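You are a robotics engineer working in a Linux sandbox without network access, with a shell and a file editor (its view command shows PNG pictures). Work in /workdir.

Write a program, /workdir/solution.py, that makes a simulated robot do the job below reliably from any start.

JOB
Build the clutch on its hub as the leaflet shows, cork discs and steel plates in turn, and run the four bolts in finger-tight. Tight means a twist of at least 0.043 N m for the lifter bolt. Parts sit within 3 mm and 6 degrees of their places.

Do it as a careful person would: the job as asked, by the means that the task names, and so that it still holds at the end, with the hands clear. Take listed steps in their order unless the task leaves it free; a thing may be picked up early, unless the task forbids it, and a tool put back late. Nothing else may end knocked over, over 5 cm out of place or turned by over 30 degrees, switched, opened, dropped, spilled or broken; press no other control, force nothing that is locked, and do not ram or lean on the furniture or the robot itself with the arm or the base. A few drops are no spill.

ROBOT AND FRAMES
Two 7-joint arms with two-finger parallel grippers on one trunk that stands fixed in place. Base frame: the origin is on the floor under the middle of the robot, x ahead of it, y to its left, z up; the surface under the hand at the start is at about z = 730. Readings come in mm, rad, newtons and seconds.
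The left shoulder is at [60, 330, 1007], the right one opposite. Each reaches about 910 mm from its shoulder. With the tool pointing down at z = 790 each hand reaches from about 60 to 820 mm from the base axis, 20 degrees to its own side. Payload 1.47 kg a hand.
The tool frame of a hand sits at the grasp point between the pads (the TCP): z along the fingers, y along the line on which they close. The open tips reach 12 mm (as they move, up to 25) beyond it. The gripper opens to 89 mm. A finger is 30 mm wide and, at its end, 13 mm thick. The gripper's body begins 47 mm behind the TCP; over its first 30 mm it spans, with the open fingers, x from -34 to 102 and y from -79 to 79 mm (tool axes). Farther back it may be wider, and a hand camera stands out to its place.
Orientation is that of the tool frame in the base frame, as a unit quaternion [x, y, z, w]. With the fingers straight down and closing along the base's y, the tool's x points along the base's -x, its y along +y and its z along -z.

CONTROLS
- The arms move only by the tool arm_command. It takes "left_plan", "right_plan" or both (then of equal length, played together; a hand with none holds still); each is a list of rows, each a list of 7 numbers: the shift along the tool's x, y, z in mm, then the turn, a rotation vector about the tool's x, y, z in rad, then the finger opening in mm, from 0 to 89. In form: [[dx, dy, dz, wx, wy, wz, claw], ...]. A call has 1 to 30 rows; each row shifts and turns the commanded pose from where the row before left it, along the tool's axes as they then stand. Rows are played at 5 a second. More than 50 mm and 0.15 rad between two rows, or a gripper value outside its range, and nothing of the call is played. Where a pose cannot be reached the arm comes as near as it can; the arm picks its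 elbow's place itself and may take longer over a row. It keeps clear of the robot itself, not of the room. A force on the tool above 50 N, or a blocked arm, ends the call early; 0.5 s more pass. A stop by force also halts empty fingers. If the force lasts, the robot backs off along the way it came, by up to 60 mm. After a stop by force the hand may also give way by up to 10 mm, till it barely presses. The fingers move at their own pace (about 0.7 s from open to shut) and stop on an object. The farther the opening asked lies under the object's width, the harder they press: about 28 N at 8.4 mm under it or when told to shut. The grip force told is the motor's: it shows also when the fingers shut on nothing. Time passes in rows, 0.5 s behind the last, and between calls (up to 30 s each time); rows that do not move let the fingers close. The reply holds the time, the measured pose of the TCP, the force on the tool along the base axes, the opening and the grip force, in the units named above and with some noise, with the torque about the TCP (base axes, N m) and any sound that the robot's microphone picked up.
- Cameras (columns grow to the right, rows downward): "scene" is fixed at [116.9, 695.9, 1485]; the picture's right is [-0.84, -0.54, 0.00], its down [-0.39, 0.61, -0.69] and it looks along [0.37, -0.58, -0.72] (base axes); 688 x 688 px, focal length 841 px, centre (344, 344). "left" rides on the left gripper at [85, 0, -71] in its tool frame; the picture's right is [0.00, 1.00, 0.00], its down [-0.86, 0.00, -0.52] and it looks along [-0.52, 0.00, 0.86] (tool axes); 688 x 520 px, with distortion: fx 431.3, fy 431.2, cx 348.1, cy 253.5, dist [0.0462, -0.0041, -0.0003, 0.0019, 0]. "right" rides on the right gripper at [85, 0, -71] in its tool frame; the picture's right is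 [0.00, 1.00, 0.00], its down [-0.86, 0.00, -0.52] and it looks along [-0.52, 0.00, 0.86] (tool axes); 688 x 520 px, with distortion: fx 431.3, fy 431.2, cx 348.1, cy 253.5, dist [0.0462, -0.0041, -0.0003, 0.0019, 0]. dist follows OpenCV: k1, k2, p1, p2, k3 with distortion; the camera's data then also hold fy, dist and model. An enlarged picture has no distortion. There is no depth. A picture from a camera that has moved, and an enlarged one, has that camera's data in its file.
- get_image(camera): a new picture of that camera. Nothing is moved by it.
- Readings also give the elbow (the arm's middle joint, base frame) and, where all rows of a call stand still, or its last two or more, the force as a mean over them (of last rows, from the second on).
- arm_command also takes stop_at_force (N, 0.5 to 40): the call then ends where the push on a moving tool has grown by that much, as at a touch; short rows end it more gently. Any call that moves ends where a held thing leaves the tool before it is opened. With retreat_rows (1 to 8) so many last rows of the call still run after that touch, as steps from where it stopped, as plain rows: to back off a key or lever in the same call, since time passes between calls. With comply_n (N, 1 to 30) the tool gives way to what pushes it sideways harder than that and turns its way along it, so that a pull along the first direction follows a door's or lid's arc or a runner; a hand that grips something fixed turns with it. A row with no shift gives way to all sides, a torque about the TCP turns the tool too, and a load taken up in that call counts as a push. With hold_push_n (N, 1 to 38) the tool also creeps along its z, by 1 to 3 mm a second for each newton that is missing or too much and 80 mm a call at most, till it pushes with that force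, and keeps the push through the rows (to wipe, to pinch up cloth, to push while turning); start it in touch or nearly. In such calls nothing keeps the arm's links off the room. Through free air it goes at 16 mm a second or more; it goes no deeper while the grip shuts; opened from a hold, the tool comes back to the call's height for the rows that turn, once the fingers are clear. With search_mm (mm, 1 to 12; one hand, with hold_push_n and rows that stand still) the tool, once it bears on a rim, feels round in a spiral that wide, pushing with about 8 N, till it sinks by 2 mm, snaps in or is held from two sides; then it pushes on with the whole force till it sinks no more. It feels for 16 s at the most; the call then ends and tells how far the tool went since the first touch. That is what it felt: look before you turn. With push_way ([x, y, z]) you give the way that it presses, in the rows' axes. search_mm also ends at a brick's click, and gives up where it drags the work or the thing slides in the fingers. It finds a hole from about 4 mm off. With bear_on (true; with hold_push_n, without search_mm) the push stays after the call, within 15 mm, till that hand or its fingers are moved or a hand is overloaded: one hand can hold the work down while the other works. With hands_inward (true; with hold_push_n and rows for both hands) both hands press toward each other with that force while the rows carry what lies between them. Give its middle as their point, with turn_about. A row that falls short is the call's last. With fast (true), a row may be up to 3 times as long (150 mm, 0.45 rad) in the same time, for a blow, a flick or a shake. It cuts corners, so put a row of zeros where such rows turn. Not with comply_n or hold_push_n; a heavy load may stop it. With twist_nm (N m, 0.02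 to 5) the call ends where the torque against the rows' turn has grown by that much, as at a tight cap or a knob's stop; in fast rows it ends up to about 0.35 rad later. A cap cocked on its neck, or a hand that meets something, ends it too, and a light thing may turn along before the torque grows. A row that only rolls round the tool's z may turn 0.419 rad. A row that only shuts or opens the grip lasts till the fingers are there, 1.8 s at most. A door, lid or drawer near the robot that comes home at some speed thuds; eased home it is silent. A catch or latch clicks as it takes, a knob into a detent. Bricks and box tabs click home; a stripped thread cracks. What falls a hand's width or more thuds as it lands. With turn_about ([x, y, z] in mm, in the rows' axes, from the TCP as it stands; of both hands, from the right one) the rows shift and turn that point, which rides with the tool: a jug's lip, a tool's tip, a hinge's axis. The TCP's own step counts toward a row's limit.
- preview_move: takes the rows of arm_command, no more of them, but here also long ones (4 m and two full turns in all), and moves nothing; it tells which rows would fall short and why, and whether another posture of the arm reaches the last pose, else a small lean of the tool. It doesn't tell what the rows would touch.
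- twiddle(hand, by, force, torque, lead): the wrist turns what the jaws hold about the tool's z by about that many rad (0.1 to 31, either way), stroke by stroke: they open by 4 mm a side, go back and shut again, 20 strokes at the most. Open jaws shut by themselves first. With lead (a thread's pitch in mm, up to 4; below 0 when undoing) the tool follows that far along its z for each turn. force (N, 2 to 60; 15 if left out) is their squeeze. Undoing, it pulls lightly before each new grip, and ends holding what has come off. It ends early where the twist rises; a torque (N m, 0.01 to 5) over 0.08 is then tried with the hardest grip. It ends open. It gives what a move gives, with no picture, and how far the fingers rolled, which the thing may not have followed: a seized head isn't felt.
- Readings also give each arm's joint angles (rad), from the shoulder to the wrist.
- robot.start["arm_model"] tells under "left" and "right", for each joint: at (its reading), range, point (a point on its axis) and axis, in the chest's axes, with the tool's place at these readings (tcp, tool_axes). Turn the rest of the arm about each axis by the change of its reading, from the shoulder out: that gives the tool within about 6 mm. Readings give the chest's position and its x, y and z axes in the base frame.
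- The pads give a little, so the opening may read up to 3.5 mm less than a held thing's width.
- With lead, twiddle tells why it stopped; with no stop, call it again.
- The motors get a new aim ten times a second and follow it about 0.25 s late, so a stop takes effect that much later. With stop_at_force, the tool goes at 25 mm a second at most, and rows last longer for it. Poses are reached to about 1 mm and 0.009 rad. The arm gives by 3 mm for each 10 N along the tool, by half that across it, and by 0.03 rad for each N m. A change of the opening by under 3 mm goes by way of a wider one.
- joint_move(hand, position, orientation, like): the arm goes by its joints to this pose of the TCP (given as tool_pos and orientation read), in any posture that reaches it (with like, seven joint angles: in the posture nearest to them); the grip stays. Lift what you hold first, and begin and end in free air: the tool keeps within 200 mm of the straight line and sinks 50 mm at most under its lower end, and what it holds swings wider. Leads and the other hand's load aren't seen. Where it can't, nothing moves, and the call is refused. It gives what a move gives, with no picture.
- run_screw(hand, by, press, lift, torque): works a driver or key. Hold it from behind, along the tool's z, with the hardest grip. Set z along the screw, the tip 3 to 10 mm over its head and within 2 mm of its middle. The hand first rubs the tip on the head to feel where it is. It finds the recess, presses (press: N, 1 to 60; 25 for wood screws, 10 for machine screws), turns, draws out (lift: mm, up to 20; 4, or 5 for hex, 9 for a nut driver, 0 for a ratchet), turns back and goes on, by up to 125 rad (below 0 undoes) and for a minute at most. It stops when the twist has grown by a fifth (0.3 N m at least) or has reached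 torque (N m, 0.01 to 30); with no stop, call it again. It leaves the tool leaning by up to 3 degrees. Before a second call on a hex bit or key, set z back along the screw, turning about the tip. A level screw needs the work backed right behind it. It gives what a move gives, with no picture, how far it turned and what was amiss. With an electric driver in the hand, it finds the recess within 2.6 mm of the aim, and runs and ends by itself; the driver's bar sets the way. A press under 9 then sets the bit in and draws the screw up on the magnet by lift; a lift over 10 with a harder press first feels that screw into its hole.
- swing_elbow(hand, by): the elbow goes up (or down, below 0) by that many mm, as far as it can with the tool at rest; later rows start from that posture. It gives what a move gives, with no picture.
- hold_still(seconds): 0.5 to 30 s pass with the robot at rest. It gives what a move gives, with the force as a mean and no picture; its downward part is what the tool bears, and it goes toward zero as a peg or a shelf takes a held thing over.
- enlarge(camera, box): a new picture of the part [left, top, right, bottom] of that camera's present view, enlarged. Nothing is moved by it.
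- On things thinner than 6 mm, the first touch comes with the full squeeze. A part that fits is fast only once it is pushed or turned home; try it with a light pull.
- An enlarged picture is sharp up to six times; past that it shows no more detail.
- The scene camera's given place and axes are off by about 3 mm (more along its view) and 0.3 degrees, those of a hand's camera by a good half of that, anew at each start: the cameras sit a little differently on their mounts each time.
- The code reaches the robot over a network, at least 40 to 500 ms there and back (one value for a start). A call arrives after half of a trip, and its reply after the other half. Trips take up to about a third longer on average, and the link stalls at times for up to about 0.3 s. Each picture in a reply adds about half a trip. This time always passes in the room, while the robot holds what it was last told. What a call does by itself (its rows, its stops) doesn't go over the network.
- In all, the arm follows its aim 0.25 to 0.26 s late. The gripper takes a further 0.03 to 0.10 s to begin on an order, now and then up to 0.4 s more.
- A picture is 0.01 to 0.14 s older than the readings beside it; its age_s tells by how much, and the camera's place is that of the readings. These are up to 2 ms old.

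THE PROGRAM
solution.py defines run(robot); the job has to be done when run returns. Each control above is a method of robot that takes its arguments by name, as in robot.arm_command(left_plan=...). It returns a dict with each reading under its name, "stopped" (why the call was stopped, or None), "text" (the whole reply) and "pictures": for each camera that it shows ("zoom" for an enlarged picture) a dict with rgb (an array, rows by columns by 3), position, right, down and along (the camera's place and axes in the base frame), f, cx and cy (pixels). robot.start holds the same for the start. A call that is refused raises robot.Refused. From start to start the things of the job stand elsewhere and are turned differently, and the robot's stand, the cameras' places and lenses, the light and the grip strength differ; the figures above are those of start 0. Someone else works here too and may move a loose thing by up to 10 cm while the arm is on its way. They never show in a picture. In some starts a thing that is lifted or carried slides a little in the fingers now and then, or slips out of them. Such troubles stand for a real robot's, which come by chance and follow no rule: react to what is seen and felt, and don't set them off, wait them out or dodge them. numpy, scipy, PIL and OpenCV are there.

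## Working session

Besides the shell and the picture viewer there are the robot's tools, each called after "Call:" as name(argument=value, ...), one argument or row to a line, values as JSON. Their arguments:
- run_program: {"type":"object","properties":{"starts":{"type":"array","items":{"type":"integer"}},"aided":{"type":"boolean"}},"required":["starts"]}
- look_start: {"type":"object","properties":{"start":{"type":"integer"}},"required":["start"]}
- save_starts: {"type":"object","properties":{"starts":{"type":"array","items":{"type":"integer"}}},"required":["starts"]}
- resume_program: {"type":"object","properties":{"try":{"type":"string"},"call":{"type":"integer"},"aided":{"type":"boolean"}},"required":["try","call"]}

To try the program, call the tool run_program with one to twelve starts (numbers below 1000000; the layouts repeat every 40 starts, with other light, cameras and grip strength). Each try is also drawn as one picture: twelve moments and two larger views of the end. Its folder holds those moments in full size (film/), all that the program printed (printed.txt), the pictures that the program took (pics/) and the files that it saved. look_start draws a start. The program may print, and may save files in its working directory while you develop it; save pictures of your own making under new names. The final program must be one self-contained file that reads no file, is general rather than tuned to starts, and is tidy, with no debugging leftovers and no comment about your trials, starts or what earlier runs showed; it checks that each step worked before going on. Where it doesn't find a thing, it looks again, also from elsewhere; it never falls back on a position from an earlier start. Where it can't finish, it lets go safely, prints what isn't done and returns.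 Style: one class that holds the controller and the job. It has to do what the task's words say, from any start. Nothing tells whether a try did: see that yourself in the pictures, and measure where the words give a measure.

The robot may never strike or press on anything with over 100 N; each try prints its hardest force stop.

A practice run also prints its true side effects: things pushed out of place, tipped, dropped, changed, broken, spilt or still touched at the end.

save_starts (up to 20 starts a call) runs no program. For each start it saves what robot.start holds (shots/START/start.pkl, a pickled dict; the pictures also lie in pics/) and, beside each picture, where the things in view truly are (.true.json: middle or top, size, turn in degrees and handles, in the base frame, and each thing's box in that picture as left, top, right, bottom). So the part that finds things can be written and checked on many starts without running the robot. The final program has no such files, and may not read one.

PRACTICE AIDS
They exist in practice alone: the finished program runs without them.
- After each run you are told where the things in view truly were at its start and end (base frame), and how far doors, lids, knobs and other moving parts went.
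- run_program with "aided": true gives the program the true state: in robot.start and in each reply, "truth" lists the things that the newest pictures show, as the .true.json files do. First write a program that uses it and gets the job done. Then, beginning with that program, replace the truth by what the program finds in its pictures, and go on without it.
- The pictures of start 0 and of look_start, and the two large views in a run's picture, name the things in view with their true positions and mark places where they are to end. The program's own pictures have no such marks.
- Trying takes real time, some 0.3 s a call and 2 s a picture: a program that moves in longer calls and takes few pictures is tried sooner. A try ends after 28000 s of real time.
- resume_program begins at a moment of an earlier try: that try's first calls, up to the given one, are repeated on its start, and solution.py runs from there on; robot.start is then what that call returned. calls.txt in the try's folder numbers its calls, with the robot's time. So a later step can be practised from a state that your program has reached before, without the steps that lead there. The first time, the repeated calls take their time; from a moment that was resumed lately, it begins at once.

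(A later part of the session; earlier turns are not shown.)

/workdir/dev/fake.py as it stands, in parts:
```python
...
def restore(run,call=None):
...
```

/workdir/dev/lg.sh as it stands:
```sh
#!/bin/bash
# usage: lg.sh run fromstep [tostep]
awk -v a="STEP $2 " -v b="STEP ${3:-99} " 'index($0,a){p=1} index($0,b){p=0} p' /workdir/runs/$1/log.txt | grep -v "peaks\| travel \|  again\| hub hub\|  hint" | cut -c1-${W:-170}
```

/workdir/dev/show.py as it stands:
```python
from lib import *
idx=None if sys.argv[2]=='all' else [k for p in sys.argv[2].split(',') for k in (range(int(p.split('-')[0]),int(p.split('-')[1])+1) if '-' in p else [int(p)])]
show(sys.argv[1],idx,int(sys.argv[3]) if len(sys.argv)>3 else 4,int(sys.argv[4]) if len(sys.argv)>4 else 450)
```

Call:
run_program(
  starts=[113,118,227,96,129,131,93,135,138,106,114,105],
)

```text
start 113: the program ran to its end; ended at 2126 s after 1206 calls; force stops 0; side effects: none; picture: runs/068_start113/film.png
truly, at the start (base frame, mm): cork clutch disc middle [362.0, 288.0, 739.0], turned 26.0 degrees; steel clutch plate middle [481.0, -364.0, 741.0], turned 28.0 degrees; cork clutch disc middle [292.0, 187.0, 741.0], turned 53.0 degrees; steel clutch plate middle [262.0, -344.0, 742.0], turned 114.0 degrees; cork clutch disc middle [487.0, 291.0, 739.0], turned 14.0 degrees; steel clutch plate middle [405.0, -307.0, 744.0], turned 92.0 degrees; cork clutch disc middle [527.0, 99.0, 741.0], turned 91.0 degrees; gold pressure plate middle [470.0, -526.0, 746.0], turned -107.0 degrees; blue coil spring middle [235.0, -39.0, 741.0], turned 147.0 degrees; blue coil spring middle [409.0, -150.0, 738.0], turned 90.0 degrees; star plate middle [414.0, -334.0, 747.0], turned 111.0 degrees; lifter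 bolt middle [358.0, -222.0, 741.0], turned 0.0 degrees; lifter bolt middle [323.0, -64.0, 749.0], turned 164.0 degrees; lifter bolt middle [592.0, -150.0, 741.0], turned 10.0 degrees; lifter bolt middle [378.0, -26.0, 741.0], turned -41.0 degrees; ribbed drain board middle [372.0, -401.0, 736.0], turned -90.0 degrees
truly, at the end (base frame, mm): cork clutch disc middle [330.0, -125.0, 775.0], turned -60.0 degrees; cork clutch disc middle [330.0, -126.0, 771.0], turned 30.0 degrees; cork clutch disc middle [329.0, -125.0, 780.0], turned -30.0 degrees; steel clutch plate middle [330.0, -125.0, 778.0], turned 120.0 degrees; cork clutch disc middle [330.0, -126.0, 766.0], turned 60.0 degrees; gold pressure plate middle [330.0, -125.0, 788.0], turned -89.0 degrees; blue coil spring middle [315.0, -110.0, 795.0], turned -165.0 degrees; blue coil spring middle [345.0, -109.0, 795.0], turned 119.0 degrees; blue coil spring middle [344.0, -141.0, 795.0], turned 53.0 degrees; blue coil spring middle [315.0, -140.0, 795.0], turned 44.0 degrees; star plate middle [330.0, -125.0, 810.0], turned 90.0 degrees; lifter bolt middle [315.0, -140.0, 810.0], turned 30.0 degrees; lifter bolt middle [315.0, -110.0, 810.0], turned 134.0 degrees; lifter bolt middle [345.0, -110.0, 810.0], turned 104.0 degrees; lifter bolt middle [345.0, -140.0, 810.0], turned -162.0 degrees
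The clutch is built and its four bolts are finger-tight.

start 118: the program ran to its end; ended at 967 s after 745 calls; force stops 0; side effects: none; picture: runs/068_start118/film.png
truly, at the start (base frame, mm): cork clutch disc middle [299.0, 403.0, 735.0], turned 17.0 degrees; steel clutch plate middle [491.0, -355.0, 741.0], turned 172.0 degrees; cork clutch disc middle [318.0, 148.0, 744.0], turned -99.0 degrees; steel clutch plate middle [464.0, -216.0, 744.0], turned -109.0 degrees; cork clutch disc middle [444.0, 355.0, 744.0], turned -28.0 degrees; steel clutch plate middle [473.0, -159.0, 745.0], turned -76.0 degrees; cork clutch disc middle [463.0, 176.0, 744.0], turned -46.0 degrees; gold pressure plate middle [293.0, -286.0, 749.0], turned -64.0 degrees; blue coil spring middle [573.0, -205.0, 741.0], turned -58.0 degrees; blue coil spring middle [421.0, 33.0, 741.0], turned 29.0 degrees; blue coil spring middle [575.0, 156.0, 741.0], turned -95.0 degrees; blue coil spring middle [282.0, -121.0, 741.0], turned -166.0 degrees; star plate middle [524.0, 241.0, 739.0], turned -12.0 degrees; lifter bolt middle [393.0, -51.0, 741.0], turned -118.0 degrees; lifter bolt middle [286.0, -38.0, 749.0], turned -55.0 degrees; lifter bolt middle [538.0, 66.0, 746.0], turned -174.0 degrees
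truly, at the end (base frame, mm): cork clutch disc middle [329.0, -25.0, 780.0], turned -90.0 degrees; steel clutch plate middle [329.0, -25.0, 778.0], turned -120.0 degrees; cork clutch disc middle [330.0, -26.0, 766.0], turned -120.0 degrees; cork clutch disc middle [329.0, -25.0, 775.0], turned -120.0 degrees; cork clutch disc middle [330.0, -24.0, 771.0], turned -60.0 degrees; gold pressure plate middle [330.0, -24.0, 788.0], turned -90.0 degrees; blue coil spring middle [314.0, -11.0, 795.0], turned -28.0 degrees; blue coil spring middle [344.0, -41.0, 795.0], turned -99.0 degrees; blue coil spring middle [316.0, -39.0, 795.0], turned -180.0 degrees; star plate middle [337.0, -18.0, 803.0], turned -32.0 degrees; lifter bolt middle [244.0, -55.0, 736.0], turned 155.0 degrees; lifter bolt middle [538.0, 66.0, 746.0], turned -174.0 degrees
Not done: these parts are not fitted: star plate, bolt, bolt, bolt, bolt.

start 227: the program ran to its end; ended at 544 s after 533 calls; force stops 0; side effects: none; picture: runs/068_start227/film.png
truly, at the start (base frame, mm): cork clutch disc middle [515.0, 310.0, 739.0], turned -62.0 degrees; steel clutch plate middle [509.0, -308.0, 741.0], turned -56.0 degrees; cork clutch disc middle [590.0, 152.0, 744.0], turned -3.0 degrees; steel clutch plate middle [515.0, -318.0, 739.0], turned -61.0 degrees; cork clutch disc middle [677.0, 236.0, 744.0], turned 85.0 degrees; steel clutch plate middle [520.0, -318.0, 741.0], turned -154.0 degrees; cork clutch disc middle [728.0, 359.0, 735.0], turned 46.0 degrees; gold pressure plate middle [776.0, -336.0, 748.0], turned 152.0 degrees; blue coil spring middle [705.0, -8.0, 747.0], turned -133.0 degrees; blue coil spring middle [584.0, -132.0, 749.0], turned 140.0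 degrees; blue coil spring middle [845.0, 38.0, 741.0], turned 31.0 degrees; star plate middle [520.0, 45.0, 738.0], turned -113.0 degrees; lifter bolt middle [650.0, -43.0, 741.0], turned -79.0 degrees; lifter bolt middle [474.0, -96.0, 741.0], turned 37.0 degrees; lifter bolt middle [844.0, -58.0, 741.0], turned -21.0 degrees; lifter bolt middle [472.0, -175.0, 741.0], turned 110.0 degrees
truly, at the end (base frame, mm): cork clutch disc middle [515.0, 310.0, 739.0], turned -62.0 degrees; steel clutch plate middle [531.0, -357.0, 745.0], turned -59.0 degrees; cork clutch disc middle [579.0, -75.0, 766.0], turned -2.0 degrees; steel clutch plate middle [508.0, -354.0, 738.0], turned -65.0 degrees; cork clutch disc middle [677.0, 236.0, 744.0], turned 85.0 degrees; steel clutch plate middle [532.0, -356.0, 744.0], turned -146.0 degrees; cork clutch disc middle [728.0, 359.0, 735.0], turned 46.0 degrees; gold pressure plate middle [776.0, -346.0, 747.0], turned 155.0 degrees; blue coil spring middle [705.0, -8.0, 747.0], turned -133.0 degrees; blue coil spring middle [584.0, -132.0, 749.0], turned 140.0 degrees; blue coil spring middle [621.0, -104.0, 749.0], turned 63.0 degrees; blue coil spring middle [845.0, 38.0, 741.0], turned 31.0 degrees; star plate middle [520.0, 45.0, 738.0], turned -113.0 degrees; lifter bolt middle [650.0, -43.0, 741.0], turned -79.0 degrees; lifter bolt middle [474.0, -96.0, 741.0], turned 37.0 degrees; lifter bolt middle [844.0, -58.0, 741.0], turned -21.0 degrees
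Not done: these parts are not fitted: steel plate, cork disc, steel plate, cork disc, steel plate, cork disc, pressure plate, spring, spring, spring, spring, star plate, bolt, bolt, bolt, bolt.

start 96: the program ran to its end; ended at 1008 s after 673 calls; force stops 0; side effects: none; picture: runs/068_start96/film.png
truly, at the start (base frame, mm): cork clutch disc middle [394.0, 383.0, 741.0], turned 9.0 degrees; steel clutch plate middle [313.0, -359.0, 745.0], turned -76.0 degrees; cork clutch disc middle [329.0, 192.0, 744.0], turned -98.0 degrees; steel clutch plate middle [285.0, -117.0, 741.0], turned -33.0 degrees; cork clutch disc middle [499.0, 338.0, 742.0], turned -151.0 degrees; steel clutch plate middle [277.0, -402.0, 739.0], turned -178.0 degrees; cork clutch disc middle [470.0, 136.0, 744.0], turned -70.0 degrees; gold pressure plate middle [465.0, -323.0, 748.0], turned 41.0 degrees; blue coil spring middle [619.0, 230.0, 741.0], turned -16.0 degrees; blue coil spring middle [444.0, -133.0, 738.0], turned -21.0 degrees; blue coil spring middle [286.0, -11.0, 749.0], turned -68.0 degrees; blue coil spring middle [229.0, 0.0, 741.0], turned -101.0 degrees; star plate middle [300.0, -162.0, 744.0], turned 139.0 degrees; lifter bolt middle [226.0, 243.0, 741.0], turned 32.0 degrees; lifter bolt middle [579.0, 166.0, 741.0], turned -148.0 degrees; lifter bolt middle [224.0, 46.0, 741.0], turned 79.0 degrees
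truly, at the end (base frame, mm): cork clutch disc middle [331.0, -25.0, 780.0], turned -61.0 degrees; cork clutch disc middle [330.0, -25.0, 771.0], turned -90.0 degrees; steel clutch plate middle [330.0, -25.0, 778.0], turned -30.0 degrees; cork clutch disc middle [330.0, -25.0, 775.0], turned 120.0 degrees; cork clutch disc middle [330.0, -26.0, 766.0], turned -120.0 degrees; gold pressure plate middle [330.0, -25.0, 788.0], turned 89.0 degrees; blue coil spring middle [315.0, -40.0, 795.0], turned -58.0 degrees; blue coil spring middle [315.0, -11.0, 795.0], turned -124.0 degrees; blue coil spring middle [332.0, 44.0, 749.0], turned -67.0 degrees; blue coil spring middle [345.0, -11.0, 795.0], turned -117.0 degrees; star plate middle [329.0, 230.0, 743.0], turned 135.0 degrees; lifter bolt middle [226.0, 243.0, 741.0], turned 32.0 degrees; lifter bolt middle [579.0, 166.0, 741.0], turned -148.0 degrees; lifter bolt middle [224.0, 46.0, 741.0], turned 79.0 degrees; lifter bolt middle [562.0, -222.0, 741.0], turned 56.0 degrees
Not done: these parts are not fitted: spring, spring, star plate, bolt, bolt, bolt, bolt.

start 129: the program ran to its end; ended at 2127 s after 1270 calls; force stops 0; side effects: none; picture: runs/068_start129/film.png
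truly, at the start (base frame, mm): cork clutch disc middle [434.0, 156.0, 744.0], turned -90.0 degrees; steel clutch plate middle [393.0, -123.0, 740.0], turned 73.0 degrees; cork clutch disc middle [526.0, -100.0, 744.0], turned -179.0 degrees; steel clutch plate middle [456.0, -203.0, 744.0], turned 63.0 degrees; cork clutch disc middle [514.0, 403.0, 735.0], turned -53.0 degrees; steel clutch plate middle [585.0, -410.0, 741.0], turned -120.0 degrees; cork clutch disc middle [436.0, 302.0, 744.0], turned -134.0 degrees; gold pressure plate middle [413.0, -247.0, 751.0], turned 48.0 degrees; blue coil spring middle [507.0, 14.0, 738.0], turned -90.0 degrees; blue coil spring middle [447.0, 11.0, 749.0], turned 99.0 degrees; blue coil spring middle [408.0, 14.0, 749.0], turned 105.0 degrees; blue coil spring middle [703.0, 28.0, 741.0], turned -75.0 degrees; star plate middle [553.0, -445.0, 739.0], turned -147.0 degrees; lifter bolt middle [686.0, 244.0, 741.0], turned 126.0 degrees; lifter bolt middle [376.0, -30.0, 749.0], turned -103.0 degrees; lifter bolt middle [336.0, 3.0, 741.0], turned -140.0 degrees
truly, at the end (base frame, mm): cork clutch disc middle [431.0, -25.0, 775.0], turned -89.0 degrees; steel clutch plate middle [430.0, -25.0, 773.0], turned 91.0 degrees; cork clutch disc middle [429.0, -25.0, 766.0], turned 179.0 degrees; steel clutch plate middle [430.0, -25.0, 769.0], turned 60.0 degrees; cork clutch disc middle [430.0, -25.0, 780.0], turned -150.0 degrees; steel clutch plate middle [430.0, -25.0, 778.0], turned -30.0 degrees; cork clutch disc middle [430.0, -26.0, 771.0], turned -151.0 degrees; gold pressure plate middle [430.0, -25.0, 788.0], turned 90.0 degrees; blue coil spring middle [415.0, -10.0, 795.0], turned 9.0 degrees; blue coil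 spring middle [445.0, -39.0, 795.0], turned 51.0 degrees; blue coil spring middle [445.0, -9.0, 795.0], turned 32.0 degrees; blue coil spring middle [416.0, -40.0, 795.0], turned -102.0 degrees; star plate middle [675.0, -475.0, 734.0], turned -176.0 degrees; lifter bolt middle [686.0, 244.0, 741.0], turned 126.0 degrees; lifter bolt middle [433.0, -106.0, 740.0], turned -108.0 degrees; lifter bolt middle [336.0, 3.0, 740.0], turned -140.0 degrees
Not done: these parts are not fitted: star plate, bolt, bolt, bolt, bolt.

start 131: the program ran to its end; ended at 1814 s after 1129 calls; force stops 0; side effects: none; picture: runs/068_start131/film.png
truly, at the start (base frame, mm): cork clutch disc middle [389.0, 379.0, 739.0], turned 6.0 degrees; steel clutch plate middle [291.0, -238.0, 738.0], turned 169.0 degrees; cork clutch disc middle [388.0, 124.0, 744.0], turned -157.0 degrees; steel clutch plate middle [550.0, -429.0, 744.0], turned -109.0 degrees; cork clutch disc middle [689.0, 217.0, 731.0], turned -93.0 degrees; steel clutch plate middle [310.0, -348.0, 738.0], turned -128.0 degrees; cork clutch disc middle [465.0, 262.0, 742.0], turned -168.0 degrees; gold pressure plate middle [416.0, -282.0, 749.0], turned -28.0 degrees; blue coil spring middle [382.0, -38.0, 749.0], turned -28.0 degrees; blue coil spring middle [429.0, -160.0, 741.0], turned 147.0 degrees; blue coil spring middle [639.0, -109.0, 741.0], turned -103.0 degrees; blue coil spring middle [627.0, 81.0, 741.0], turned 61.0 degrees; star plate middle [593.0, -239.0, 741.0], turned -10.0 degrees; lifter bolt middle [587.0, -20.0, 746.0], turned 134.0 degrees; lifter bolt middle [337.0, 45.0, 736.0], turned -11.0 degrees; lifter bolt middle [277.0, -87.0, 741.0], turned 65.0 degrees
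truly, at the end (base frame, mm): cork clutch disc middle [379.0, -75.0, 780.0], turned -90.0 degrees; steel clutch plate middle [380.0, -76.0, 773.0], turned 151.0 degrees; cork clutch disc middle [380.0, -75.0, 766.0], turned -150.0 degrees; steel clutch plate middle [380.0, -74.0, 778.0], turned -30.0 degrees; cork clutch disc middle [380.0, -74.0, 775.0], turned -150.0 degrees; steel clutch plate middle [380.0, -75.0, 769.0], turned 180.0 degrees; cork clutch disc middle [380.0, -75.0, 771.0], turned -180.0 degrees; gold pressure plate middle [380.0, -76.0, 788.0], turned 0.0 degrees; blue coil spring middle [365.0, -60.0, 795.0], turned -123.0 degrees; blue coil spring middle [365.0, -90.0, 795.0], turned 174.0 degrees; blue coil spring middle [394.0, -59.0, 795.0], turned -84.0 degrees; blue coil spring middle [394.0, -91.0, 795.0], turned 168.0 degrees; star plate middle [380.0, -75.0, 810.0], turned 88.0 degrees; lifter bolt middle [365.0, -90.0, 809.0], turned -51.0 degrees; lifter bolt middle [365.0, -60.0, 810.0], turned -43.0 degrees; lifter bolt middle [395.0, -90.0, 809.0], turned 159.0 degrees
The clutch is built and its four bolts are finger-tight.

start 93: the program ran to its end; ended at 1674 s after 823 calls; force stops 0; side effects: none; picture: runs/068_start93/film.png
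truly, at the start (base frame, mm): cork clutch disc middle [520.0, 150.0, 744.0], turned 84.0 degrees; steel clutch plate middle [609.0, -303.0, 742.0], turned -73.0 degrees; cork clutch disc middle [426.0, 0.0, 742.0], turned -132.0 degrees; steel clutch plate middle [586.0, -536.0, 738.0], turned -87.0 degrees; cork clutch disc middle [515.0, 281.0, 741.0], turned -83.0 degrees; steel clutch plate middle [590.0, -201.0, 745.0], turned -29.0 degrees; cork clutch disc middle [628.0, 188.0, 739.0], turned 93.0 degrees; gold pressure plate middle [481.0, -379.0, 747.0], turned -90.0 degrees; blue coil spring middle [485.0, -216.0, 741.0], turned 71.0 degrees; blue coil spring middle [676.0, -45.0, 738.0], turned -89.0 degrees; blue coil spring middle [535.0, -56.0, 747.0], turned -72.0 degrees; star plate middle [657.0, -434.0, 737.0], turned 18.0 degrees; lifter bolt middle [618.0, -53.0, 746.0], turned 147.0 degrees; lifter bolt middle [561.0, -102.0, 746.0], turned 112.0 degrees; lifter bolt middle [489.0, -160.0, 749.0], turned -115.0 degrees; lifter bolt middle [318.0, -38.0, 741.0], turned 132.0 degrees
truly, at the end (base frame, mm): cork clutch disc middle [431.0, -125.0, 771.0], turned 60.0 degrees; steel clutch plate middle [430.0, -125.0, 778.0], turned -61.0 degrees; cork clutch disc middle [430.0, -125.0, 766.0], turned -151.0 degrees; steel clutch plate middle [431.0, -125.0, 773.0], turned 0.0 degrees; cork clutch disc middle [430.0, -125.0, 780.0], turned 150.0 degrees; steel clutch plate middle [430.0, -125.0, 769.0], turned -1.0 degrees; cork clutch disc middle [430.0, -125.0, 775.0], turned 60.0 degrees; gold pressure plate middle [430.0, -125.0, 788.0], turned -91.0 degrees; blue coil spring middle [446.0, -110.0, 795.0], turned 53.0 degrees; blue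 coil spring middle [445.0, -141.0, 795.0], turned -163.0 degrees; blue coil spring middle [416.0, -110.0, 795.0], turned -12.0 degrees; blue coil spring middle [415.0, -140.0, 795.0], turned -44.0 degrees; star plate middle [430.0, -126.0, 810.0], turned 90.0 degrees; lifter bolt middle [415.0, -110.0, 809.0], turned -37.0 degrees; lifter bolt middle [445.0, -110.0, 809.0], turned -88.0 degrees; lifter bolt middle [445.0, -140.0, 809.0], turned 5.0 degrees
The clutch is built and its four bolts are finger-tight.

start 135: the program ran to its end; ended at 2016 s after 1125 calls; force stops 0; side effects: none; picture: runs/068_start135/film.png
truly, at the start (base frame, mm): cork clutch disc middle [450.0, 309.0, 744.0], turned -63.0 degrees; steel clutch plate middle [482.0, 104.0, 740.0], turned 14.0 degrees; cork clutch disc middle [453.0, 124.0, 742.0], turned 27.0 degrees; steel clutch plate middle [613.0, -345.0, 738.0], turned -49.0 degrees; cork clutch disc middle [614.0, 332.0, 742.0], turned 57.0 degrees; steel clutch plate middle [616.0, -263.0, 738.0], turned -109.0 degrees; cork clutch disc middle [631.0, 186.0, 741.0], turned -84.0 degrees; gold pressure plate middle [424.0, -305.0, 747.0], turned -11.0 degrees; blue coil spring middle [689.0, 89.0, 741.0], turned -8.0 degrees; blue coil spring middle [464.0, -136.0, 741.0], turned 70.0 degrees; blue coil spring middle [334.0, 37.0, 741.0], turned -45.0 degrees; blue coil spring middle [679.0, -102.0, 741.0], turned 74.0 degrees; star plate middle [337.0, -42.0, 734.0], turned -172.0 degrees; lifter bolt middle [319.0, 174.0, 741.0], turned 40.0 degrees; lifter bolt middle [631.0, -33.0, 746.0], turned 68.0 degrees; lifter bolt middle [649.0, 5.0, 746.0], turned -57.0 degrees
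truly, at the end (base frame, mm): cork clutch disc middle [430.0, -25.0, 780.0], turned -150.0 degrees; steel clutch plate middle [430.0, -26.0, 769.0], turned -28.0 degrees; cork clutch disc middle [430.0, -24.0, 771.0], turned 29.0 degrees; cork clutch disc middle [430.0, -26.0, 775.0], turned 1.0 degrees; cork clutch disc middle [430.0, -25.0, 766.0], turned -150.0 degrees; gold pressure plate middle [430.0, -26.0, 788.0], turned 0.0 degrees; blue coil spring middle [446.0, -40.0, 795.0], turned -44.0 degrees; blue coil spring middle [415.0, -40.0, 795.0], turned 64.0 degrees; blue coil spring middle [445.0, -10.0, 795.0], turned -51.0 degrees; blue coil spring middle [414.0, -10.0, 795.0], turned 73.0 degrees; star plate middle [430.0, -24.0, 810.0], turned 90.0 degrees; lifter bolt middle [445.0, -40.0, 809.0], turned -139.0 degrees; lifter bolt middle [415.0, -10.0, 809.0], turned 169.0 degrees; lifter bolt middle [445.0, -10.0, 810.0], turned 58.0 degrees; lifter bolt middle [415.0, -40.0, 809.0], turned -104.0 degrees
The clutch is built and its four bolts are finger-tight.

start 138: the program ran to its end; ended at 2254 s after 1269 calls; force stops 0; side effects: none; picture: runs/068_start138/film.png
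truly, at the start (base frame, mm): cork clutch disc middle [308.0, 35.0, 740.0], turned 135.0 degrees; steel clutch plate middle [335.0, -365.0, 740.0], turned 82.0 degrees; cork clutch disc middle [342.0, 305.0, 744.0], turned 13.0 degrees; steel clutch plate middle [477.0, -462.0, 744.0], turned -146.0 degrees; cork clutch disc middle [401.0, 185.0, 743.0], turned -151.0 degrees; steel clutch plate middle [501.0, -401.0, 745.0], turned -33.0 degrees; cork clutch disc middle [534.0, 291.0, 744.0], turned -96.0 degrees; gold pressure plate middle [328.0, -281.0, 749.0], turned 148.0 degrees; blue coil spring middle [458.0, -12.0, 741.0], turned 126.0 degrees; blue coil spring middle [448.0, -157.0, 741.0], turned 9.0 degrees; blue coil spring middle [538.0, -98.0, 747.0], turned 97.0 degrees; blue coil spring middle [629.0, 97.0, 741.0], turned 4.0 degrees; star plate middle [495.0, -443.0, 751.0], turned -143.0 degrees; lifter bolt middle [635.0, 211.0, 741.0], turned -88.0 degrees; lifter bolt middle [424.0, 39.0, 741.0], turned -89.0 degrees; lifter bolt middle [633.0, -94.0, 741.0], turned 69.0 degrees
truly, at the end (base frame, mm): cork clutch disc middle [380.0, -76.0, 766.0], turned 150.0 degrees; steel clutch plate middle [381.0, -75.0, 778.0], turned 60.0 degrees; cork clutch disc middle [380.0, -76.0, 775.0], turned 0.0 degrees; steel clutch plate middle [380.0, -76.0, 773.0], turned -59.0 degrees; cork clutch disc middle [379.0, -75.0, 771.0], turned 120.0 degrees; steel clutch plate middle [380.0, -75.0, 769.0], turned 59.0 degrees; cork clutch disc middle [380.0, -76.0, 780.0], turned 180.0 degrees; gold pressure plate middle [380.0, -75.0, 788.0], turned -179.0 degrees; blue coil spring middle [394.0, -60.0, 795.0], turned 167.0 degrees; blue coil spring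 middle [394.0, -90.0, 795.0], turned 27.0 degrees; blue coil spring middle [365.0, -89.0, 795.0], turned 99.0 degrees; blue coil spring middle [365.0, -60.0, 795.0], turned -82.0 degrees; star plate middle [380.0, -76.0, 810.0], turned 179.0 degrees; lifter bolt middle [365.0, -90.0, 810.0], turned 60.0 degrees; lifter bolt middle [443.0, 133.0, 741.0], turned -66.0 degrees; lifter bolt middle [395.0, -60.0, 809.0], turned -146.0 degrees
Not done: these parts are not fitted: bolt, bolt.

start 106: the program ran to its end; ended at 1468 s after 778 calls; force stops 0; side effects: none; picture: runs/068_start106/film.png
truly, at the start (base frame, mm): cork clutch disc middle [314.0, 351.0, 744.0], turned 14.0 degrees; steel clutch plate middle [290.0, -95.0, 736.0], turned 111.0 degrees; cork clutch disc middle [336.0, 202.0, 744.0], turned -173.0 degrees; steel clutch plate middle [294.0, -414.0, 741.0], turned 153.0 degrees; cork clutch disc middle [467.0, 388.0, 740.0], turned -96.0 degrees; steel clutch plate middle [415.0, -320.0, 742.0], turned 0.0 degrees; cork clutch disc middle [450.0, 212.0, 744.0], turned -83.0 degrees; gold pressure plate middle [239.0, -226.0, 749.0], turned 19.0 degrees; blue coil spring middle [402.0, 60.0, 738.0], turned -41.0 degrees; blue coil spring middle [445.0, 76.0, 738.0], turned 85.0 degrees; blue coil spring middle [424.0, -13.0, 741.0], turned 75.0 degrees; blue coil spring middle [536.0, -63.0, 747.0], turned -33.0 degrees; star plate middle [620.0, -270.0, 734.0], turned 124.0 degrees; lifter bolt middle [495.0, -134.0, 737.0], turned -8.0 degrees; lifter bolt middle [591.0, -75.0, 736.0], turned -89.0 degrees; lifter bolt middle [227.0, -3.0, 741.0], turned 146.0 degrees
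truly, at the end (base frame, mm): cork clutch disc middle [329.0, -26.0, 775.0], turned -60.0 degrees; steel clutch plate middle [330.0, -24.0, 769.0], turned 150.0 degrees; cork clutch disc middle [330.0, -25.0, 766.0], turned -180.0 degrees; steel clutch plate middle [330.0, -25.0, 778.0], turned 151.0 degrees; cork clutch disc middle [330.0, -25.0, 780.0], turned -149.0 degrees; steel clutch plate middle [330.0, -25.0, 773.0], turned 30.0 degrees; cork clutch disc middle [329.0, -25.0, 771.0], turned -150.0 degrees; gold pressure plate middle [329.0, -25.0, 788.0], turned 90.0 degrees; blue coil spring middle [315.0, -10.0, 795.0], turned -65.0 degrees; blue coil spring middle [345.0, -40.0, 795.0], turned -85.0 degrees; blue coil spring middle [345.0, -11.0, 795.0], turned 26.0 degrees; blue coil spring middle [315.0, -40.0, 795.0], turned -8.0 degrees; star plate middle [330.0, -25.0, 810.0], turned -179.0 degrees; lifter bolt middle [314.0, -12.0, 816.0], turned 6.0 degrees; lifter bolt middle [345.0, -40.0, 810.0], turned 58.0 degrees; lifter bolt middle [345.0, -10.0, 810.0], turned 110.0 degrees
Not done: 1 of the bolts did not come tight.

start 114: the program ran to its end; ended at 586 s after 470 calls; force stops 0; side effects: cl friction2 on the floor; picture: runs/068_start114/film.png
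truly, at the start (base frame, mm): cork clutch disc middle [401.0, 401.0, 739.0], turned -2.0 degrees; steel clutch plate middle [433.0, -179.0, 744.0], turned 10.0 degrees; cork clutch disc middle [383.0, 43.0, 737.0], turned -106.0 degrees; steel clutch plate middle [630.0, -208.0, 743.0], turned -74.0 degrees; cork clutch disc middle [390.0, 287.0, 739.0], turned 25.0 degrees; steel clutch plate middle [428.0, -401.0, 740.0], turned -161.0 degrees; cork clutch disc middle [590.0, 233.0, 744.0], turned -125.0 degrees; gold pressure plate middle [431.0, -238.0, 750.0], turned 55.0 degrees; blue coil spring middle [496.0, 97.0, 741.0], turned -44.0 degrees; blue coil spring middle [660.0, -73.0, 747.0], turned -20.0 degrees; blue coil spring middle [401.0, -57.0, 749.0], turned 154.0 degrees; star plate middle [646.0, -356.0, 743.0], turned -159.0 degrees; lifter bolt middle [676.0, -23.0, 746.0], turned -31.0 degrees; lifter bolt middle [580.0, 108.0, 736.0], turned -164.0 degrees; lifter bolt middle [705.0, 81.0, 737.0], turned -64.0 degrees; lifter bolt middle [345.0, -64.0, 741.0], turned 161.0 degrees
truly, at the end (base frame, mm): cork clutch disc middle [431.0, -25.0, 775.0], turned -90.0 degrees; steel clutch plate middle [430.0, -25.0, 778.0], turned 0.0 degrees; cork clutch disc middle [157.0, 291.0, 1.0], turned -159.0 degrees; steel clutch plate middle [431.0, -25.0, 769.0], turned -31.0 degrees; cork clutch disc middle [430.0, -25.0, 771.0], turned 30.0 degrees; steel clutch plate middle [430.0, -25.0, 773.0], turned -60.0 degrees; cork clutch disc middle [431.0, -25.0, 766.0], turned 179.0 degrees; gold pressure plate middle [595.0, -192.0, 749.0], turned 75.0 degrees; blue coil spring middle [496.0, 97.0, 741.0], turned -44.0 degrees; blue coil spring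 middle [660.0, -73.0, 747.0], turned -20.0 degrees; blue coil spring middle [432.0, -94.0, 749.0], turned 157.0 degrees; blue coil spring middle [507.0, -41.0, 738.0], turned -90.0 degrees; star plate middle [644.0, -355.0, 743.0], turned -158.0 degrees; lifter bolt middle [676.0, -23.0, 746.0], turned -31.0 degrees; lifter bolt middle [580.0, 108.0, 736.0], turned -164.0 degrees; lifter bolt middle [705.0, 81.0, 737.0], turned -64.0 degrees
Not done: these parts are not fitted: cork disc, pressure plate, spring, spring, spring, spring, star plate, bolt, bolt, bolt, bolt.

start 105: the program ran to its end; ended at 1982 s after 1188 calls; force stops 1, the hardest at 50 N; side effects: none; picture: runs/068_start105/film.png
truly, at the start (base frame, mm): cork clutch disc middle [518.0, 257.0, 743.0], turned 176.0 degrees; steel clutch plate middle [437.0, -502.0, 738.0], turned 153.0 degrees; cork clutch disc middle [481.0, 107.0, 740.0], turned -123.0 degrees; steel clutch plate middle [452.0, -510.0, 742.0], turned 91.0 degrees; cork clutch disc middle [662.0, 48.0, 744.0], turned -84.0 degrees; steel clutch plate middle [515.0, -437.0, 744.0], turned -5.0 degrees; cork clutch disc middle [455.0, -157.0, 739.0], turned 160.0 degrees; gold pressure plate middle [752.0, -209.0, 750.0], turned 8.0 degrees; blue coil spring middle [494.0, -25.0, 741.0], turned 51.0 degrees; blue coil spring middle [561.0, -37.0, 738.0], turned 179.0 degrees; blue coil spring middle [622.0, -96.0, 741.0], turned 18.0 degrees; blue coil spring middle [605.0, -149.0, 741.0], turned -153.0 degrees; star plate middle [644.0, -318.0, 739.0], turned 3.0 degrees; lifter bolt middle [588.0, -212.0, 741.0], turned -167.0 degrees; lifter bolt middle [787.0, 21.0, 741.0], turned -79.0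 degrees; lifter bolt middle [744.0, -50.0, 746.0], turned -150.0 degrees
truly, at the end (base frame, mm): cork clutch disc middle [530.0, -124.0, 780.0], turned 90.0 degrees; steel clutch plate middle [530.0, -125.0, 778.0], turned 179.0 degrees; cork clutch disc middle [530.0, -125.0, 775.0], turned -153.0 degrees; steel clutch plate middle [531.0, -125.0, 769.0], turned -90.0 degrees; cork clutch disc middle [530.0, -125.0, 771.0], turned -90.0 degrees; steel clutch plate middle [530.0, -124.0, 773.0], turned 0.0 degrees; cork clutch disc middle [530.0, -125.0, 766.0], turned 179.0 degrees; gold pressure plate middle [530.0, -124.0, 788.0], turned 90.0 degrees; blue coil spring middle [515.0, -109.0, 795.0], turned 65.0 degrees; blue coil spring middle [545.0, -140.0, 795.0], turned -116.0 degrees; blue coil spring middle [515.0, -141.0, 795.0], turned -5.0 degrees; blue coil spring middle [545.0, -109.0, 795.0], turned -153.0 degrees; star plate middle [531.0, -125.0, 810.0], turned 0.0 degrees; lifter bolt middle [545.0, -110.0, 809.0], turned 18.0 degrees; lifter bolt middle [515.0, -110.0, 809.0], turned 56.0 degrees; lifter bolt middle [515.0, -140.0, 809.0], turned 31.0 degrees
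The clutch is built and its four bolts are finger-tight.
```

```bash
cd /workdir; echo == 118; W=190 dev/lg.sh 068_start118 8 | grep -v "carry\|inspect\|close in\|shut\|WEIGHT" | head -90
```

```text
== 118
[410/198] STEP 8 spring 624.2 cpu 144 wall 928 {'joint_move': 118.6, 'arm_command': 154.6, 'enlarge': 266.2, 'hold_still': 37.8}
[417/203] grip left spring cost 0.6 room 10.3 final at [420.66  32.3  745.15] tilt 0 below 7.0 width 16.0 clash -8.7 z [-0.13 -0.48 -0.87]
[426/206]   load sc 0.86 slid [ 0.14 -0.57 -0.17  0.08 -0.05 -0.09] opening 16.1 17.9
[426/206] turns [(15.3, 60.1), (15.4, 60.1), (15.5, 60.1), (15.7, 60.1)]
[429/207]   load sc 0.69 slid [ 0.08 -0.79 -0.15 -0.45 -0.14 -0.25] opening 16.1 17.6
[429/207]   miss [ 0.86 -0.95  0.34  0.04  0.43 -0.01] hub [-0.59  0.4   0.04] sc 0.62 F [0.3, -0.9, -1.0]
[431/208]   load sc 0.83 slid [ 0.01  0.6  -0.06  0.82 -0.03  0.49] opening 16.1 18.1
[431/208]   miss [-0.59 -0.39  0.07  0.02 -0.78  0.02] hub [-0.14  0.5   0.08] sc 0.56 F [-0.3, 0.4, 0.1]
[432/208]   sank 13.5 of 13.5 [-0.7, -0.2, 0.8]
[437/209] RESULT spring [344.43 -10.48 786.68] tilt 0.5 yaw -30.0 sc 0.68 [14.67 14.6  47.32] for [14.85 14.85 46.  ] hub 0.78
[437/209] STEP 9 spring 657.9 cpu 149 wall 969 {'joint_move': 124.8, 'arm_command': 169.4, 'enlarge': 278.7, 'hold_still': 37.8}
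[445/214] grip right spring cost 1.1 room 12.2 final at [ 281.74 -121.65  747.85] tilt 1 below 7.0 width 16.0 clash -11.4 z [-0.25  0.43 -0.87]
[454/217]   load sc 0.73 slid [ 0.35  0.01  1.05 -1.   -3.61 -0.7 ] opening 16.2 19.1
[454/217] turns [(15.6, 60.1), (15.7, 60.1), (15.9, 60.1), (16.1, 60.1)]
[458/218]   load sc 0.73 slid [ 0.89  0.01  0.99 -0.23 -0.32 -0.18] opening 16.2 19.5
[458/218]   miss [-0.42  0.83  0.25 -0.27 -0.32  0.19] hub [0.25 0.21 0.14] sc 0.61 F [0.0, -1.3, -0.3]
[460/219]   load sc 0.66 slid [ 1.43 -0.83  1.19 -0.38 -1.57 -0.26] opening 16.2 19.0
[460/219]   miss [-1.43  1.95 -0.16 -1.39 -0.87  0.1 ] hub [-0.12 -0.25  0.03] sc 0.60 F [-0.2, -0.1, 0.2]
[462/220]   load sc 0.63 slid [-0.09 -0.16 -0.18  0.33 -1.05  0.27] opening 16.2 19.1
[462/220]   miss [-0.39  0.07  0.44 -1.36  0.18  0.23] hub [0.14 0.02 0.05] sc 0.59 F [-0.6, 1.0, -0.1]
[463/220] arm_command STOP stopped in row 4 (right hand): touch
[464/220] arm_command STOP stopped in row 2 (right hand): it sank and bears again, or is held from two sides
[464/220] the right tool went since the first touch: [-0.8, 0.7, -6.4] | stopped in row 2 (right hand): it sank and bears again, or is held from two sides; the commanded pose is now the meas
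[464/220]   sank 18.9 of 13.5 [-1.0, 1.1, -0.8]
[469/221] RESULT spring [315.95 -38.82 787.5 ] tilt 2.7 yaw 179.9 sc 0.77 [-14.23 -14.47  47.98] for [-14.85 -14.85  46.  ] hub 0.78
[469/221] STEP 10 spring 703.9 cpu 155 wall 1021 {'joint_move': 138.2, 'arm_command': 185.7, 'enlarge': 293.5, 'hold_still': 37.8}
[474/225] grip right spring cost 0.4 room 12.9 final at [ 575.21 -205.7   743.37] tilt 1 below 7.0 width 16.0 clash -6.9 z [ 0.13  0.48 -0.87]
[482/228]   load sc 0.71 slid [ 0.03 -0.25 -0.12  0.56 -0.54  0.3 ] opening 16.1 16.8
[482/228] turns [(15.6, 60.1), (15.7, 60.1), (15.8, 60.1), (15.9, 60.1)]
[485/229]   load sc 0.69 slid [-0.41 -0.33 -0.34  0.05  0.18  0.03] opening 16.1 17.2
[485/229]   miss [-1.05 -0.74 -0.01  0.11  0.2   0.02] hub [ 0.26 -0.35  0.09] sc 0.47 F [0.5, 0.1, -0.4]
[487/230]   load sc 0.69 slid [ 0.31  0.32  0.3  -0.51 -0.51 -0.3 ] opening 16.1 17.0
[487/230]   miss [-0.86  1.75 -0.08 -0.27 -0.5   0.01] hub [ 0.63 -2.03  0.08] sc 0.50 F [0.1, 0.5, -0.7]
[489/231]   load sc 0.67 slid [-0.39 -0.16 -0.42 -0.33 -0.28 -0.18] opening 16.1 17.0
[489/231]   miss [-0.44  0.39  0.36 -0.13 -0.42 -0.03] hub [ 1.17 -2.15  0.18] sc 0.52 F [0.6, -0.1, 0.4]
[490/231]   sank 13.6 of 13.5 [-0.2, -0.2, -0.3]
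[495/232] RESULT spring [315.81 -10.42 786.63] tilt 1.6 yaw -75.1 sc 0.77 [-14.78  14.71  46.11] for [-14.85  14.85  46.  ] hub 0.56
[495/232] STEP 11 spring 735.1 cpu 159 wall 1063 {'joint_move': 141.6, 'arm_command': 202.3, 'enlarge': 307.7, 'hold_still': 37.8}
[501/236] grip left spring cost 0.4 room 25.4 final at [575.36 156.74 745.74] tilt 0 below 7.0 width 16.0 clash -9.3 z [ 0.13 -0.48 -0.87]
[509/239]   load sc 0.85 slid [ 1.38 -0.25  0.75  0.38  2.15  0.13] opening 15.9 19.2
[509/239] turns [(15.3, 60.1), (15.4, 60.1), (15.6, 60.1), (15.7, 60.1)]
[512/240]   load sc 0.88 slid [ 0.11 -0.08  0.04  0.32  0.27  0.17] opening 15.9 19.2
[512/240]   miss [ 0.26 -1.63 -0.1  -0.2  -0.43  0.14] hub [-0.36  1.1   0.08] sc 0.59 F [-0.4, -0.2, 0.0]
[514/241]   load sc 0.88 slid [ 0.1   0.04 -0.07 -0.07  0.11 -0.05] opening 15.9 19.2
[514/241]   miss [-0.07  0.06 -0.22 -0.14 -0.04  0.16] hub [-0.46  0.51  0.19] sc 0.57 F [0.1, 0.2, -0.1]
[515/241]   sank 13.2 of 13.5 [0.1, -0.2, 0.7]
[520/242] RESULT spring [344.5  -39.05 783.27] tilt 1.5 yaw 135.1 sc 0.78 [ 14.71 -14.14  44.12] for [ 14.85 -14.85  46.  ] hub 0.69
[520/242] STEP 12 star 768.9 cpu 163 wall 1101 {'joint_move': 146.4, 'arm_command': 217.5, 'enlarge': 320.0, 'hold_still': 37.8}
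[523/244] grip left star cost 4.0 room 35.6 final at [524.21 241.37 736.74] tilt 0 below 2.6 width 46.4 clash 0.7 z [ 0.  0. -1.]
[532/247]   load sc 0.79 slid [ 0.14  1.17  0.45 -0.22 -0.03 -0.08] opening 46.8 18.2
[532/247] turns [(20.5, 68.6), (21.1, 68.6), (21.1, 68.6), (24.5, 70.1)]
[535/248]   load sc 0.82 slid [-0.01 -0.02  0.02  0.05  0.03  0.02] opening 46.8 18.1
[535/248]   miss [ 0.56 -0.66 -0.54  0.03 -0.17 -0.25] hub [-0.33  0.8   0.47] sc 0.55 F [-0.6, -0.2, -0.9]
[537/249]   load sc 0.82 slid [ 0.02 -0.   -0.01  0.02  0.02  0.  ] opening 46.8 17.9
[537/249]   miss [ 0.68 -0.83 -0.4   0.02 -0.17 -0.25] hub [-0.52  0.99  0.3 ] sc 0.42 F [0.6, -0.3, -0.2]
[539/250]   load sc 0.82 slid [-0.    0.    0.    0.    0.03 -0.01] opening 46.8 18.3
[539/250]   miss [-0.05  0.21  0.19  0.   -0.17 -0.23] hub [-0.23 -0.47  0.08] sc 0.44 F [-0.2, -0.1, 0.0]
[540/250]   sank 5.3 of 5.0 [0.4, 0.5, 0.6]
[545/251] RESULT star [330.4  -24.86 801.87] tilt 6.5 yaw -0.8 sc 0.40 [ 0.32 -0.21 62.19] for [ 0.   0.  68.2] hub 0.56
[545/251] MISFIT [ 0.38 -6.01  6.4  -0.77]
[552/255] GONE bolt [311.26 169.88 734.74] tilt 0.0 yaw 29.7 sc 0.00
[554/257] NEW bolt [321.94 166.08 742.36] tilt 103.8 yaw 149.2 sc 0.83
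[559/261] grip right star cost 4.2 room 0.5 final at [330.41 -25.06 802.67] tilt 6 below 4.2 width 46.4 clash -65.5 z [ 0.11 -0.02 -0.99]
[561/261] RISE right [ 56.  -3.  -5. 143. -10.  35. -30.]
[571/266] grip right star cost 4.4 room 0.4 final at [330.41 -25.06 802.67] tilt 6 below 4.2 width 46.4 clash -67.5 z [ 0.11 -0.02 -0.99]
[581/271] grip right star cost 4.7 room 0.9 final at [330.41 -25.06 802.67] tilt 6 below 4.2 width 59.6 clash -66.1 z [ 0.11 -0.02 -0.99]
[595/277] grip right star cost 7.5 room 1.6 final at [331.03 -24.7  800.01] tilt 12 below 4.2 width 59.6 clash -65.7 z [-0.32  0.32 -0.89]
[605/282] grip right star cost 11.1 room 1.5 final at [331.03 -24.7  800.01] tilt 12 below 4.2 width 59.6 clash -68.5 z [ 0.05 -0.02 -1.  ]
[615/287] grip right star cost 11.5 room 1.6 final at [331.03 -24.7  800.01] tilt 12 below 4.2 width 59.6 clash -65.7 z [-0.32  0.32 -0.89]
[620/288] arm_command STOP stopped in row 7 (right hand): touch
[629/293] NO GRIP star [330.   -23.6  792.96] tilt 11.0 yaw 0.8 sc 0.40 rel [-0.15  0.59 58.74]
[634/297] NO GRIP star [330.   -23.6  792.96] tilt 11.0 yaw 0.8 sc 0.40 rel [-0.15  0.59 58.74]
[639/301] NO GRIP star [330.   -23.6  792.96] tilt 11.0 yaw 0.8 sc 0.40 rel [-0.15  0.59 58.74]
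[644/305] NO GRIP star [330.   -23.6  792.96] tilt 11.0 yaw 0.8 sc 0.40 rel [-0.15  0.59 58.74]
[649/309] NO GRIP star [330.   -23.6  792.96] tilt 11.0 yaw 0.8 sc 0.40 rel [-0.15  0.59 58.74]
[654/313] NO GRIP star [330.   -23.6  792.96] tilt 11.0 yaw 0.8 sc 0.40 rel [-0.15  0.59 58.74]
[659/317] NO GRIP star [330.   -23.6  792.96] tilt 11.0 yaw 0.8 sc 0.40 rel [-0.15  0.59 58.74]
[664/321] NO GRIP star [330.   -23.6  792.96] tilt 11.0 yaw 0.8 sc 0.40 rel [-0.15  0.59 58.74]
[669/325] NO GRIP star [330.   -23.6  792.96] tilt 11.0 yaw 0.8 sc 0.40 rel [-0.15  0.59 58.74]
[674/329] NO GRIP star [330.   -23.6  792.96] tilt 11.0 yaw 0.8 sc 0.40 rel [-0.15  0.59 58.74]
[679/333] NO GRIP star [330.   -23.6  792.96] tilt 11.0 yaw 0.8 sc 0.40 rel [-0.15  0.59 58.74]
[684/337] NO GRIP star [330.   -23.6  792.96] tilt 11.0 yaw 0.8 sc 0.40 rel [-0.15  0.59 58.74]
[689/341] NO GRIP star [330.   -23.6  792.96] tilt 11.0 yaw 0.8 sc 0.40 rel [-0.15  0.59 58.74]
[694/345] NO GRIP star [330.   -23.6  792.96] tilt 11.0 yaw 0.8 sc 0.40 rel [-0.15  0.59 58.74]
[699/349] NO GRIP star [330.   -23.6  792.96] tilt 11.0 yaw 0.8 sc 0.40 rel [-0.15  0.59 58.74]
[704/353] NO GRIP star [330.   -23.6  792.96] tilt 11.0 yaw 0.8 sc 0.40 rel [-0.15  0.59 58.74]
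[709/357] NO GRIP star [330.   -23.6  792.96] tilt 11.0 yaw 0.8 sc 0.40 rel [-0.15  0.59 58.74]
[714/361] NO GRIP star [330.   -23.6  792.96] tilt 11.0 yaw 0.8 sc 0.40 rel [-0.15  0.59 58.74]
[719/365] NO GRIP star [330.   -23.6  792.96] tilt 11.0 yaw 0.8 sc 0.40 rel [-0.15  0.59 58.74]
[724/369] NO GRIP star [330.   -23.6  792.96] tilt 11.0 yaw 0.8 sc 0.40 rel [-0.15  0.59 58.74]
```

```bash
cd /workdir/dev; timeout 100 python3 show.py 068_start118 247,248,250,251,253,260 3 560
```

```text
(no output)
```

View /workdir/view/a.png

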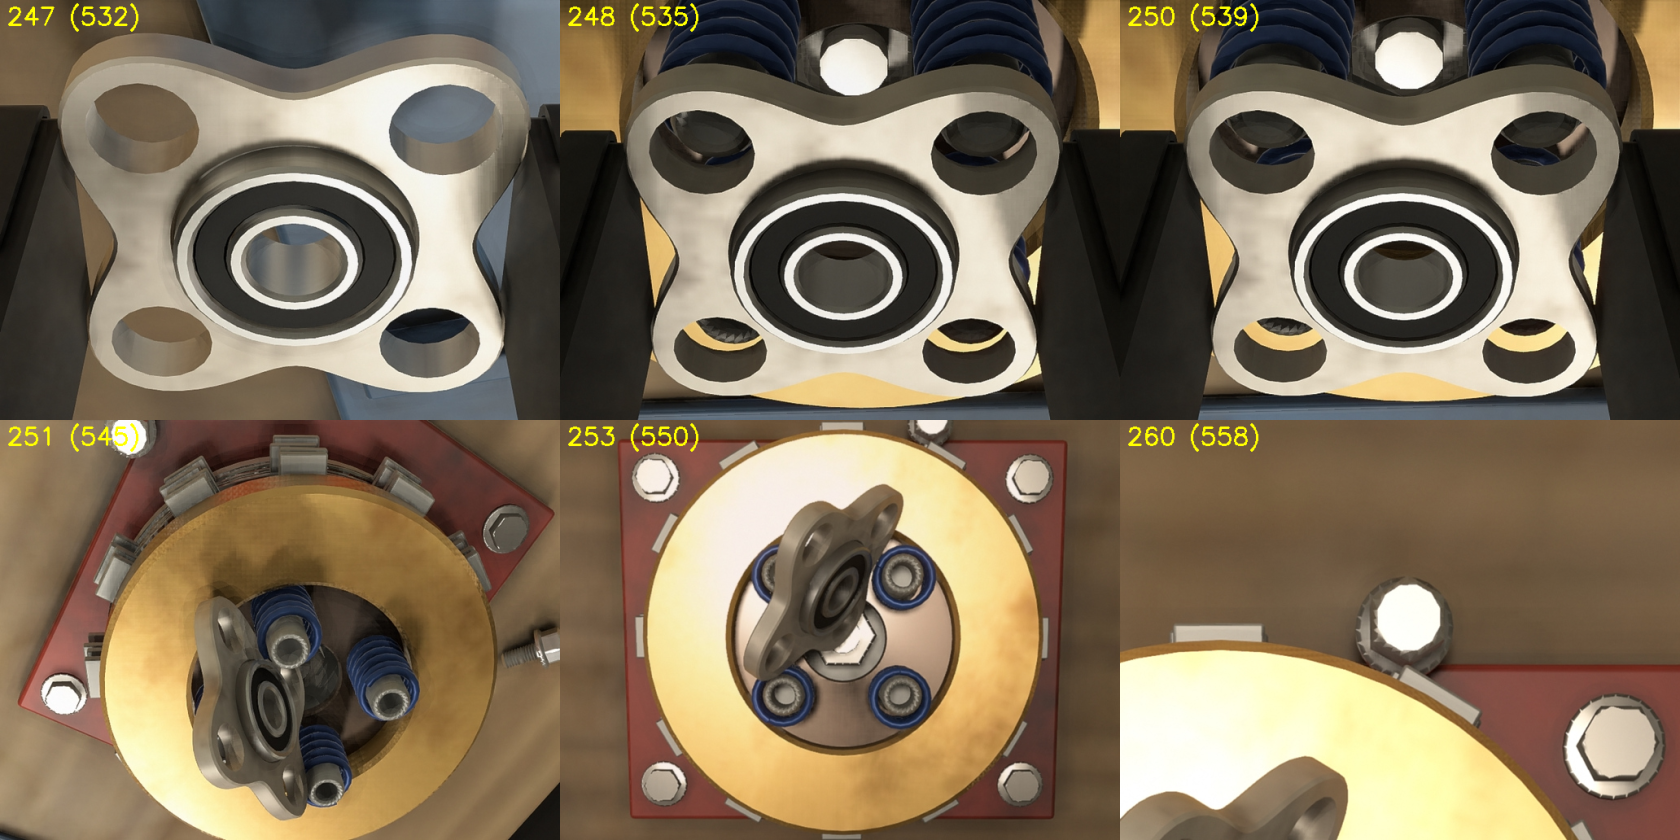

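```bash
cd /workdir; awk -F'[][/]' '$2>=538 && $2<=546' runs/068_start118/log.txt | cut -c1-220; sed -n 538,546p runs/068_start118/calls.txt; cd dev; timeout 100 python3 -u - <<'EOF'
from fake import *
for call in range(539,546):
    c=restore('068_start118',call); print(call,c.aim['left'][0],c.aim['left'][1][:,2],c.claw,np.degrees(c._q['left']).round(), c.aim['right'][0])
EOF
```

```text
[539/250]   load sc 0.82 slid [-0.    0.    0.    0.    0.03 -0.01] opening 46.8 18.3
[539/250]   miss [-0.05  0.21  0.19  0.   -0.17 -0.23] hub [-0.23 -0.47  0.08] sc 0.44 F [-0.2, -0.1, 0.0]
[540/250]   sank 5.3 of 5.0 [0.4, 0.5, 0.6]
[542/250] travel left 0 [349.8  -23.6  919.83] [ 48.   5.  -0. 118.   7.  63. -14.]
[545/251] RESULT star [330.4  -24.86 801.87] tilt 6.5 yaw -0.8 sc 0.40 [ 0.32 -0.21 62.19] for [ 0.   0.  68.2] hub 0.56
[545/251] MISFIT [ 0.38 -6.01  6.4  -0.77]
[545/251] travel left 0 [ 550.  470. 1250.] [-21. -21.  -0. 111.  20.  49. -29.]
[546/251] travel right 1 [279.34 -23.6  958.46] [ 64. -25.  -0. 146. -26.  51.  79.]
538 792.5 s arm_command
539 792.6 s enlarge
540 794.5 s arm_command
541 795.7 s arm_command
542 797.1 s arm_command
543 799.0 s joint_move
544 800.2 s arm_command
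545 800.4 s enlarge
546 802.9 s joint_move
539 [329.73 -24.5  834.9 ] [ 0.01 -0.   -1.  ] {'left': 37.4, 'right': 89.0} [ 30.   7.  23. 133.  -5.  40. -34.] [ 550. -320. 1250.]
540 [329.73 -24.5  829.9 ] [ 0.01 -0.   -1.  ] {'left': 52.3, 'right': 89.0} [ 31.   8.  22. 133.  -6.  39. -33.] [ 550. -320. 1250.]
541 [329.73 -24.5  829.9 ] [ 0.01 -0.   -1.  ] {'left': 52.3, 'right': 89.0} [ 31.   8.  22. 133.  -6.  39. -33.] [ 550. -320. 1250.]
542 [329.73 -24.5  854.9 ] [ 0.01 -0.   -1.  ] {'left': 52.3, 'right': 89.0} [ 30.   5.  23. 132.  -3.  43. -35.] [ 550. -320. 1250.]
543 [349.8  -23.6  919.83] [-0.15  0.01 -0.99] {'left': 89.0, 'right': 89.0} [ 38.   5.  10. 118.   6.  63. -13.] [ 550. -320. 1250.]
544 [349.8  -23.6  919.83] [-0.15  0.01 -0.99] {'left': 89.0, 'right': 89.0} [ 38.   5.  10. 118.   6.  63. -13.] [ 550. -320. 1250.]
545 [349.8  -23.6  919.83] [-0.15  0.01 -0.99] {'left': 89.0, 'right': 89.0} [ 38.   5.  10. 118.   6.  63. -13.] [ 550. -320. 1250.]
```

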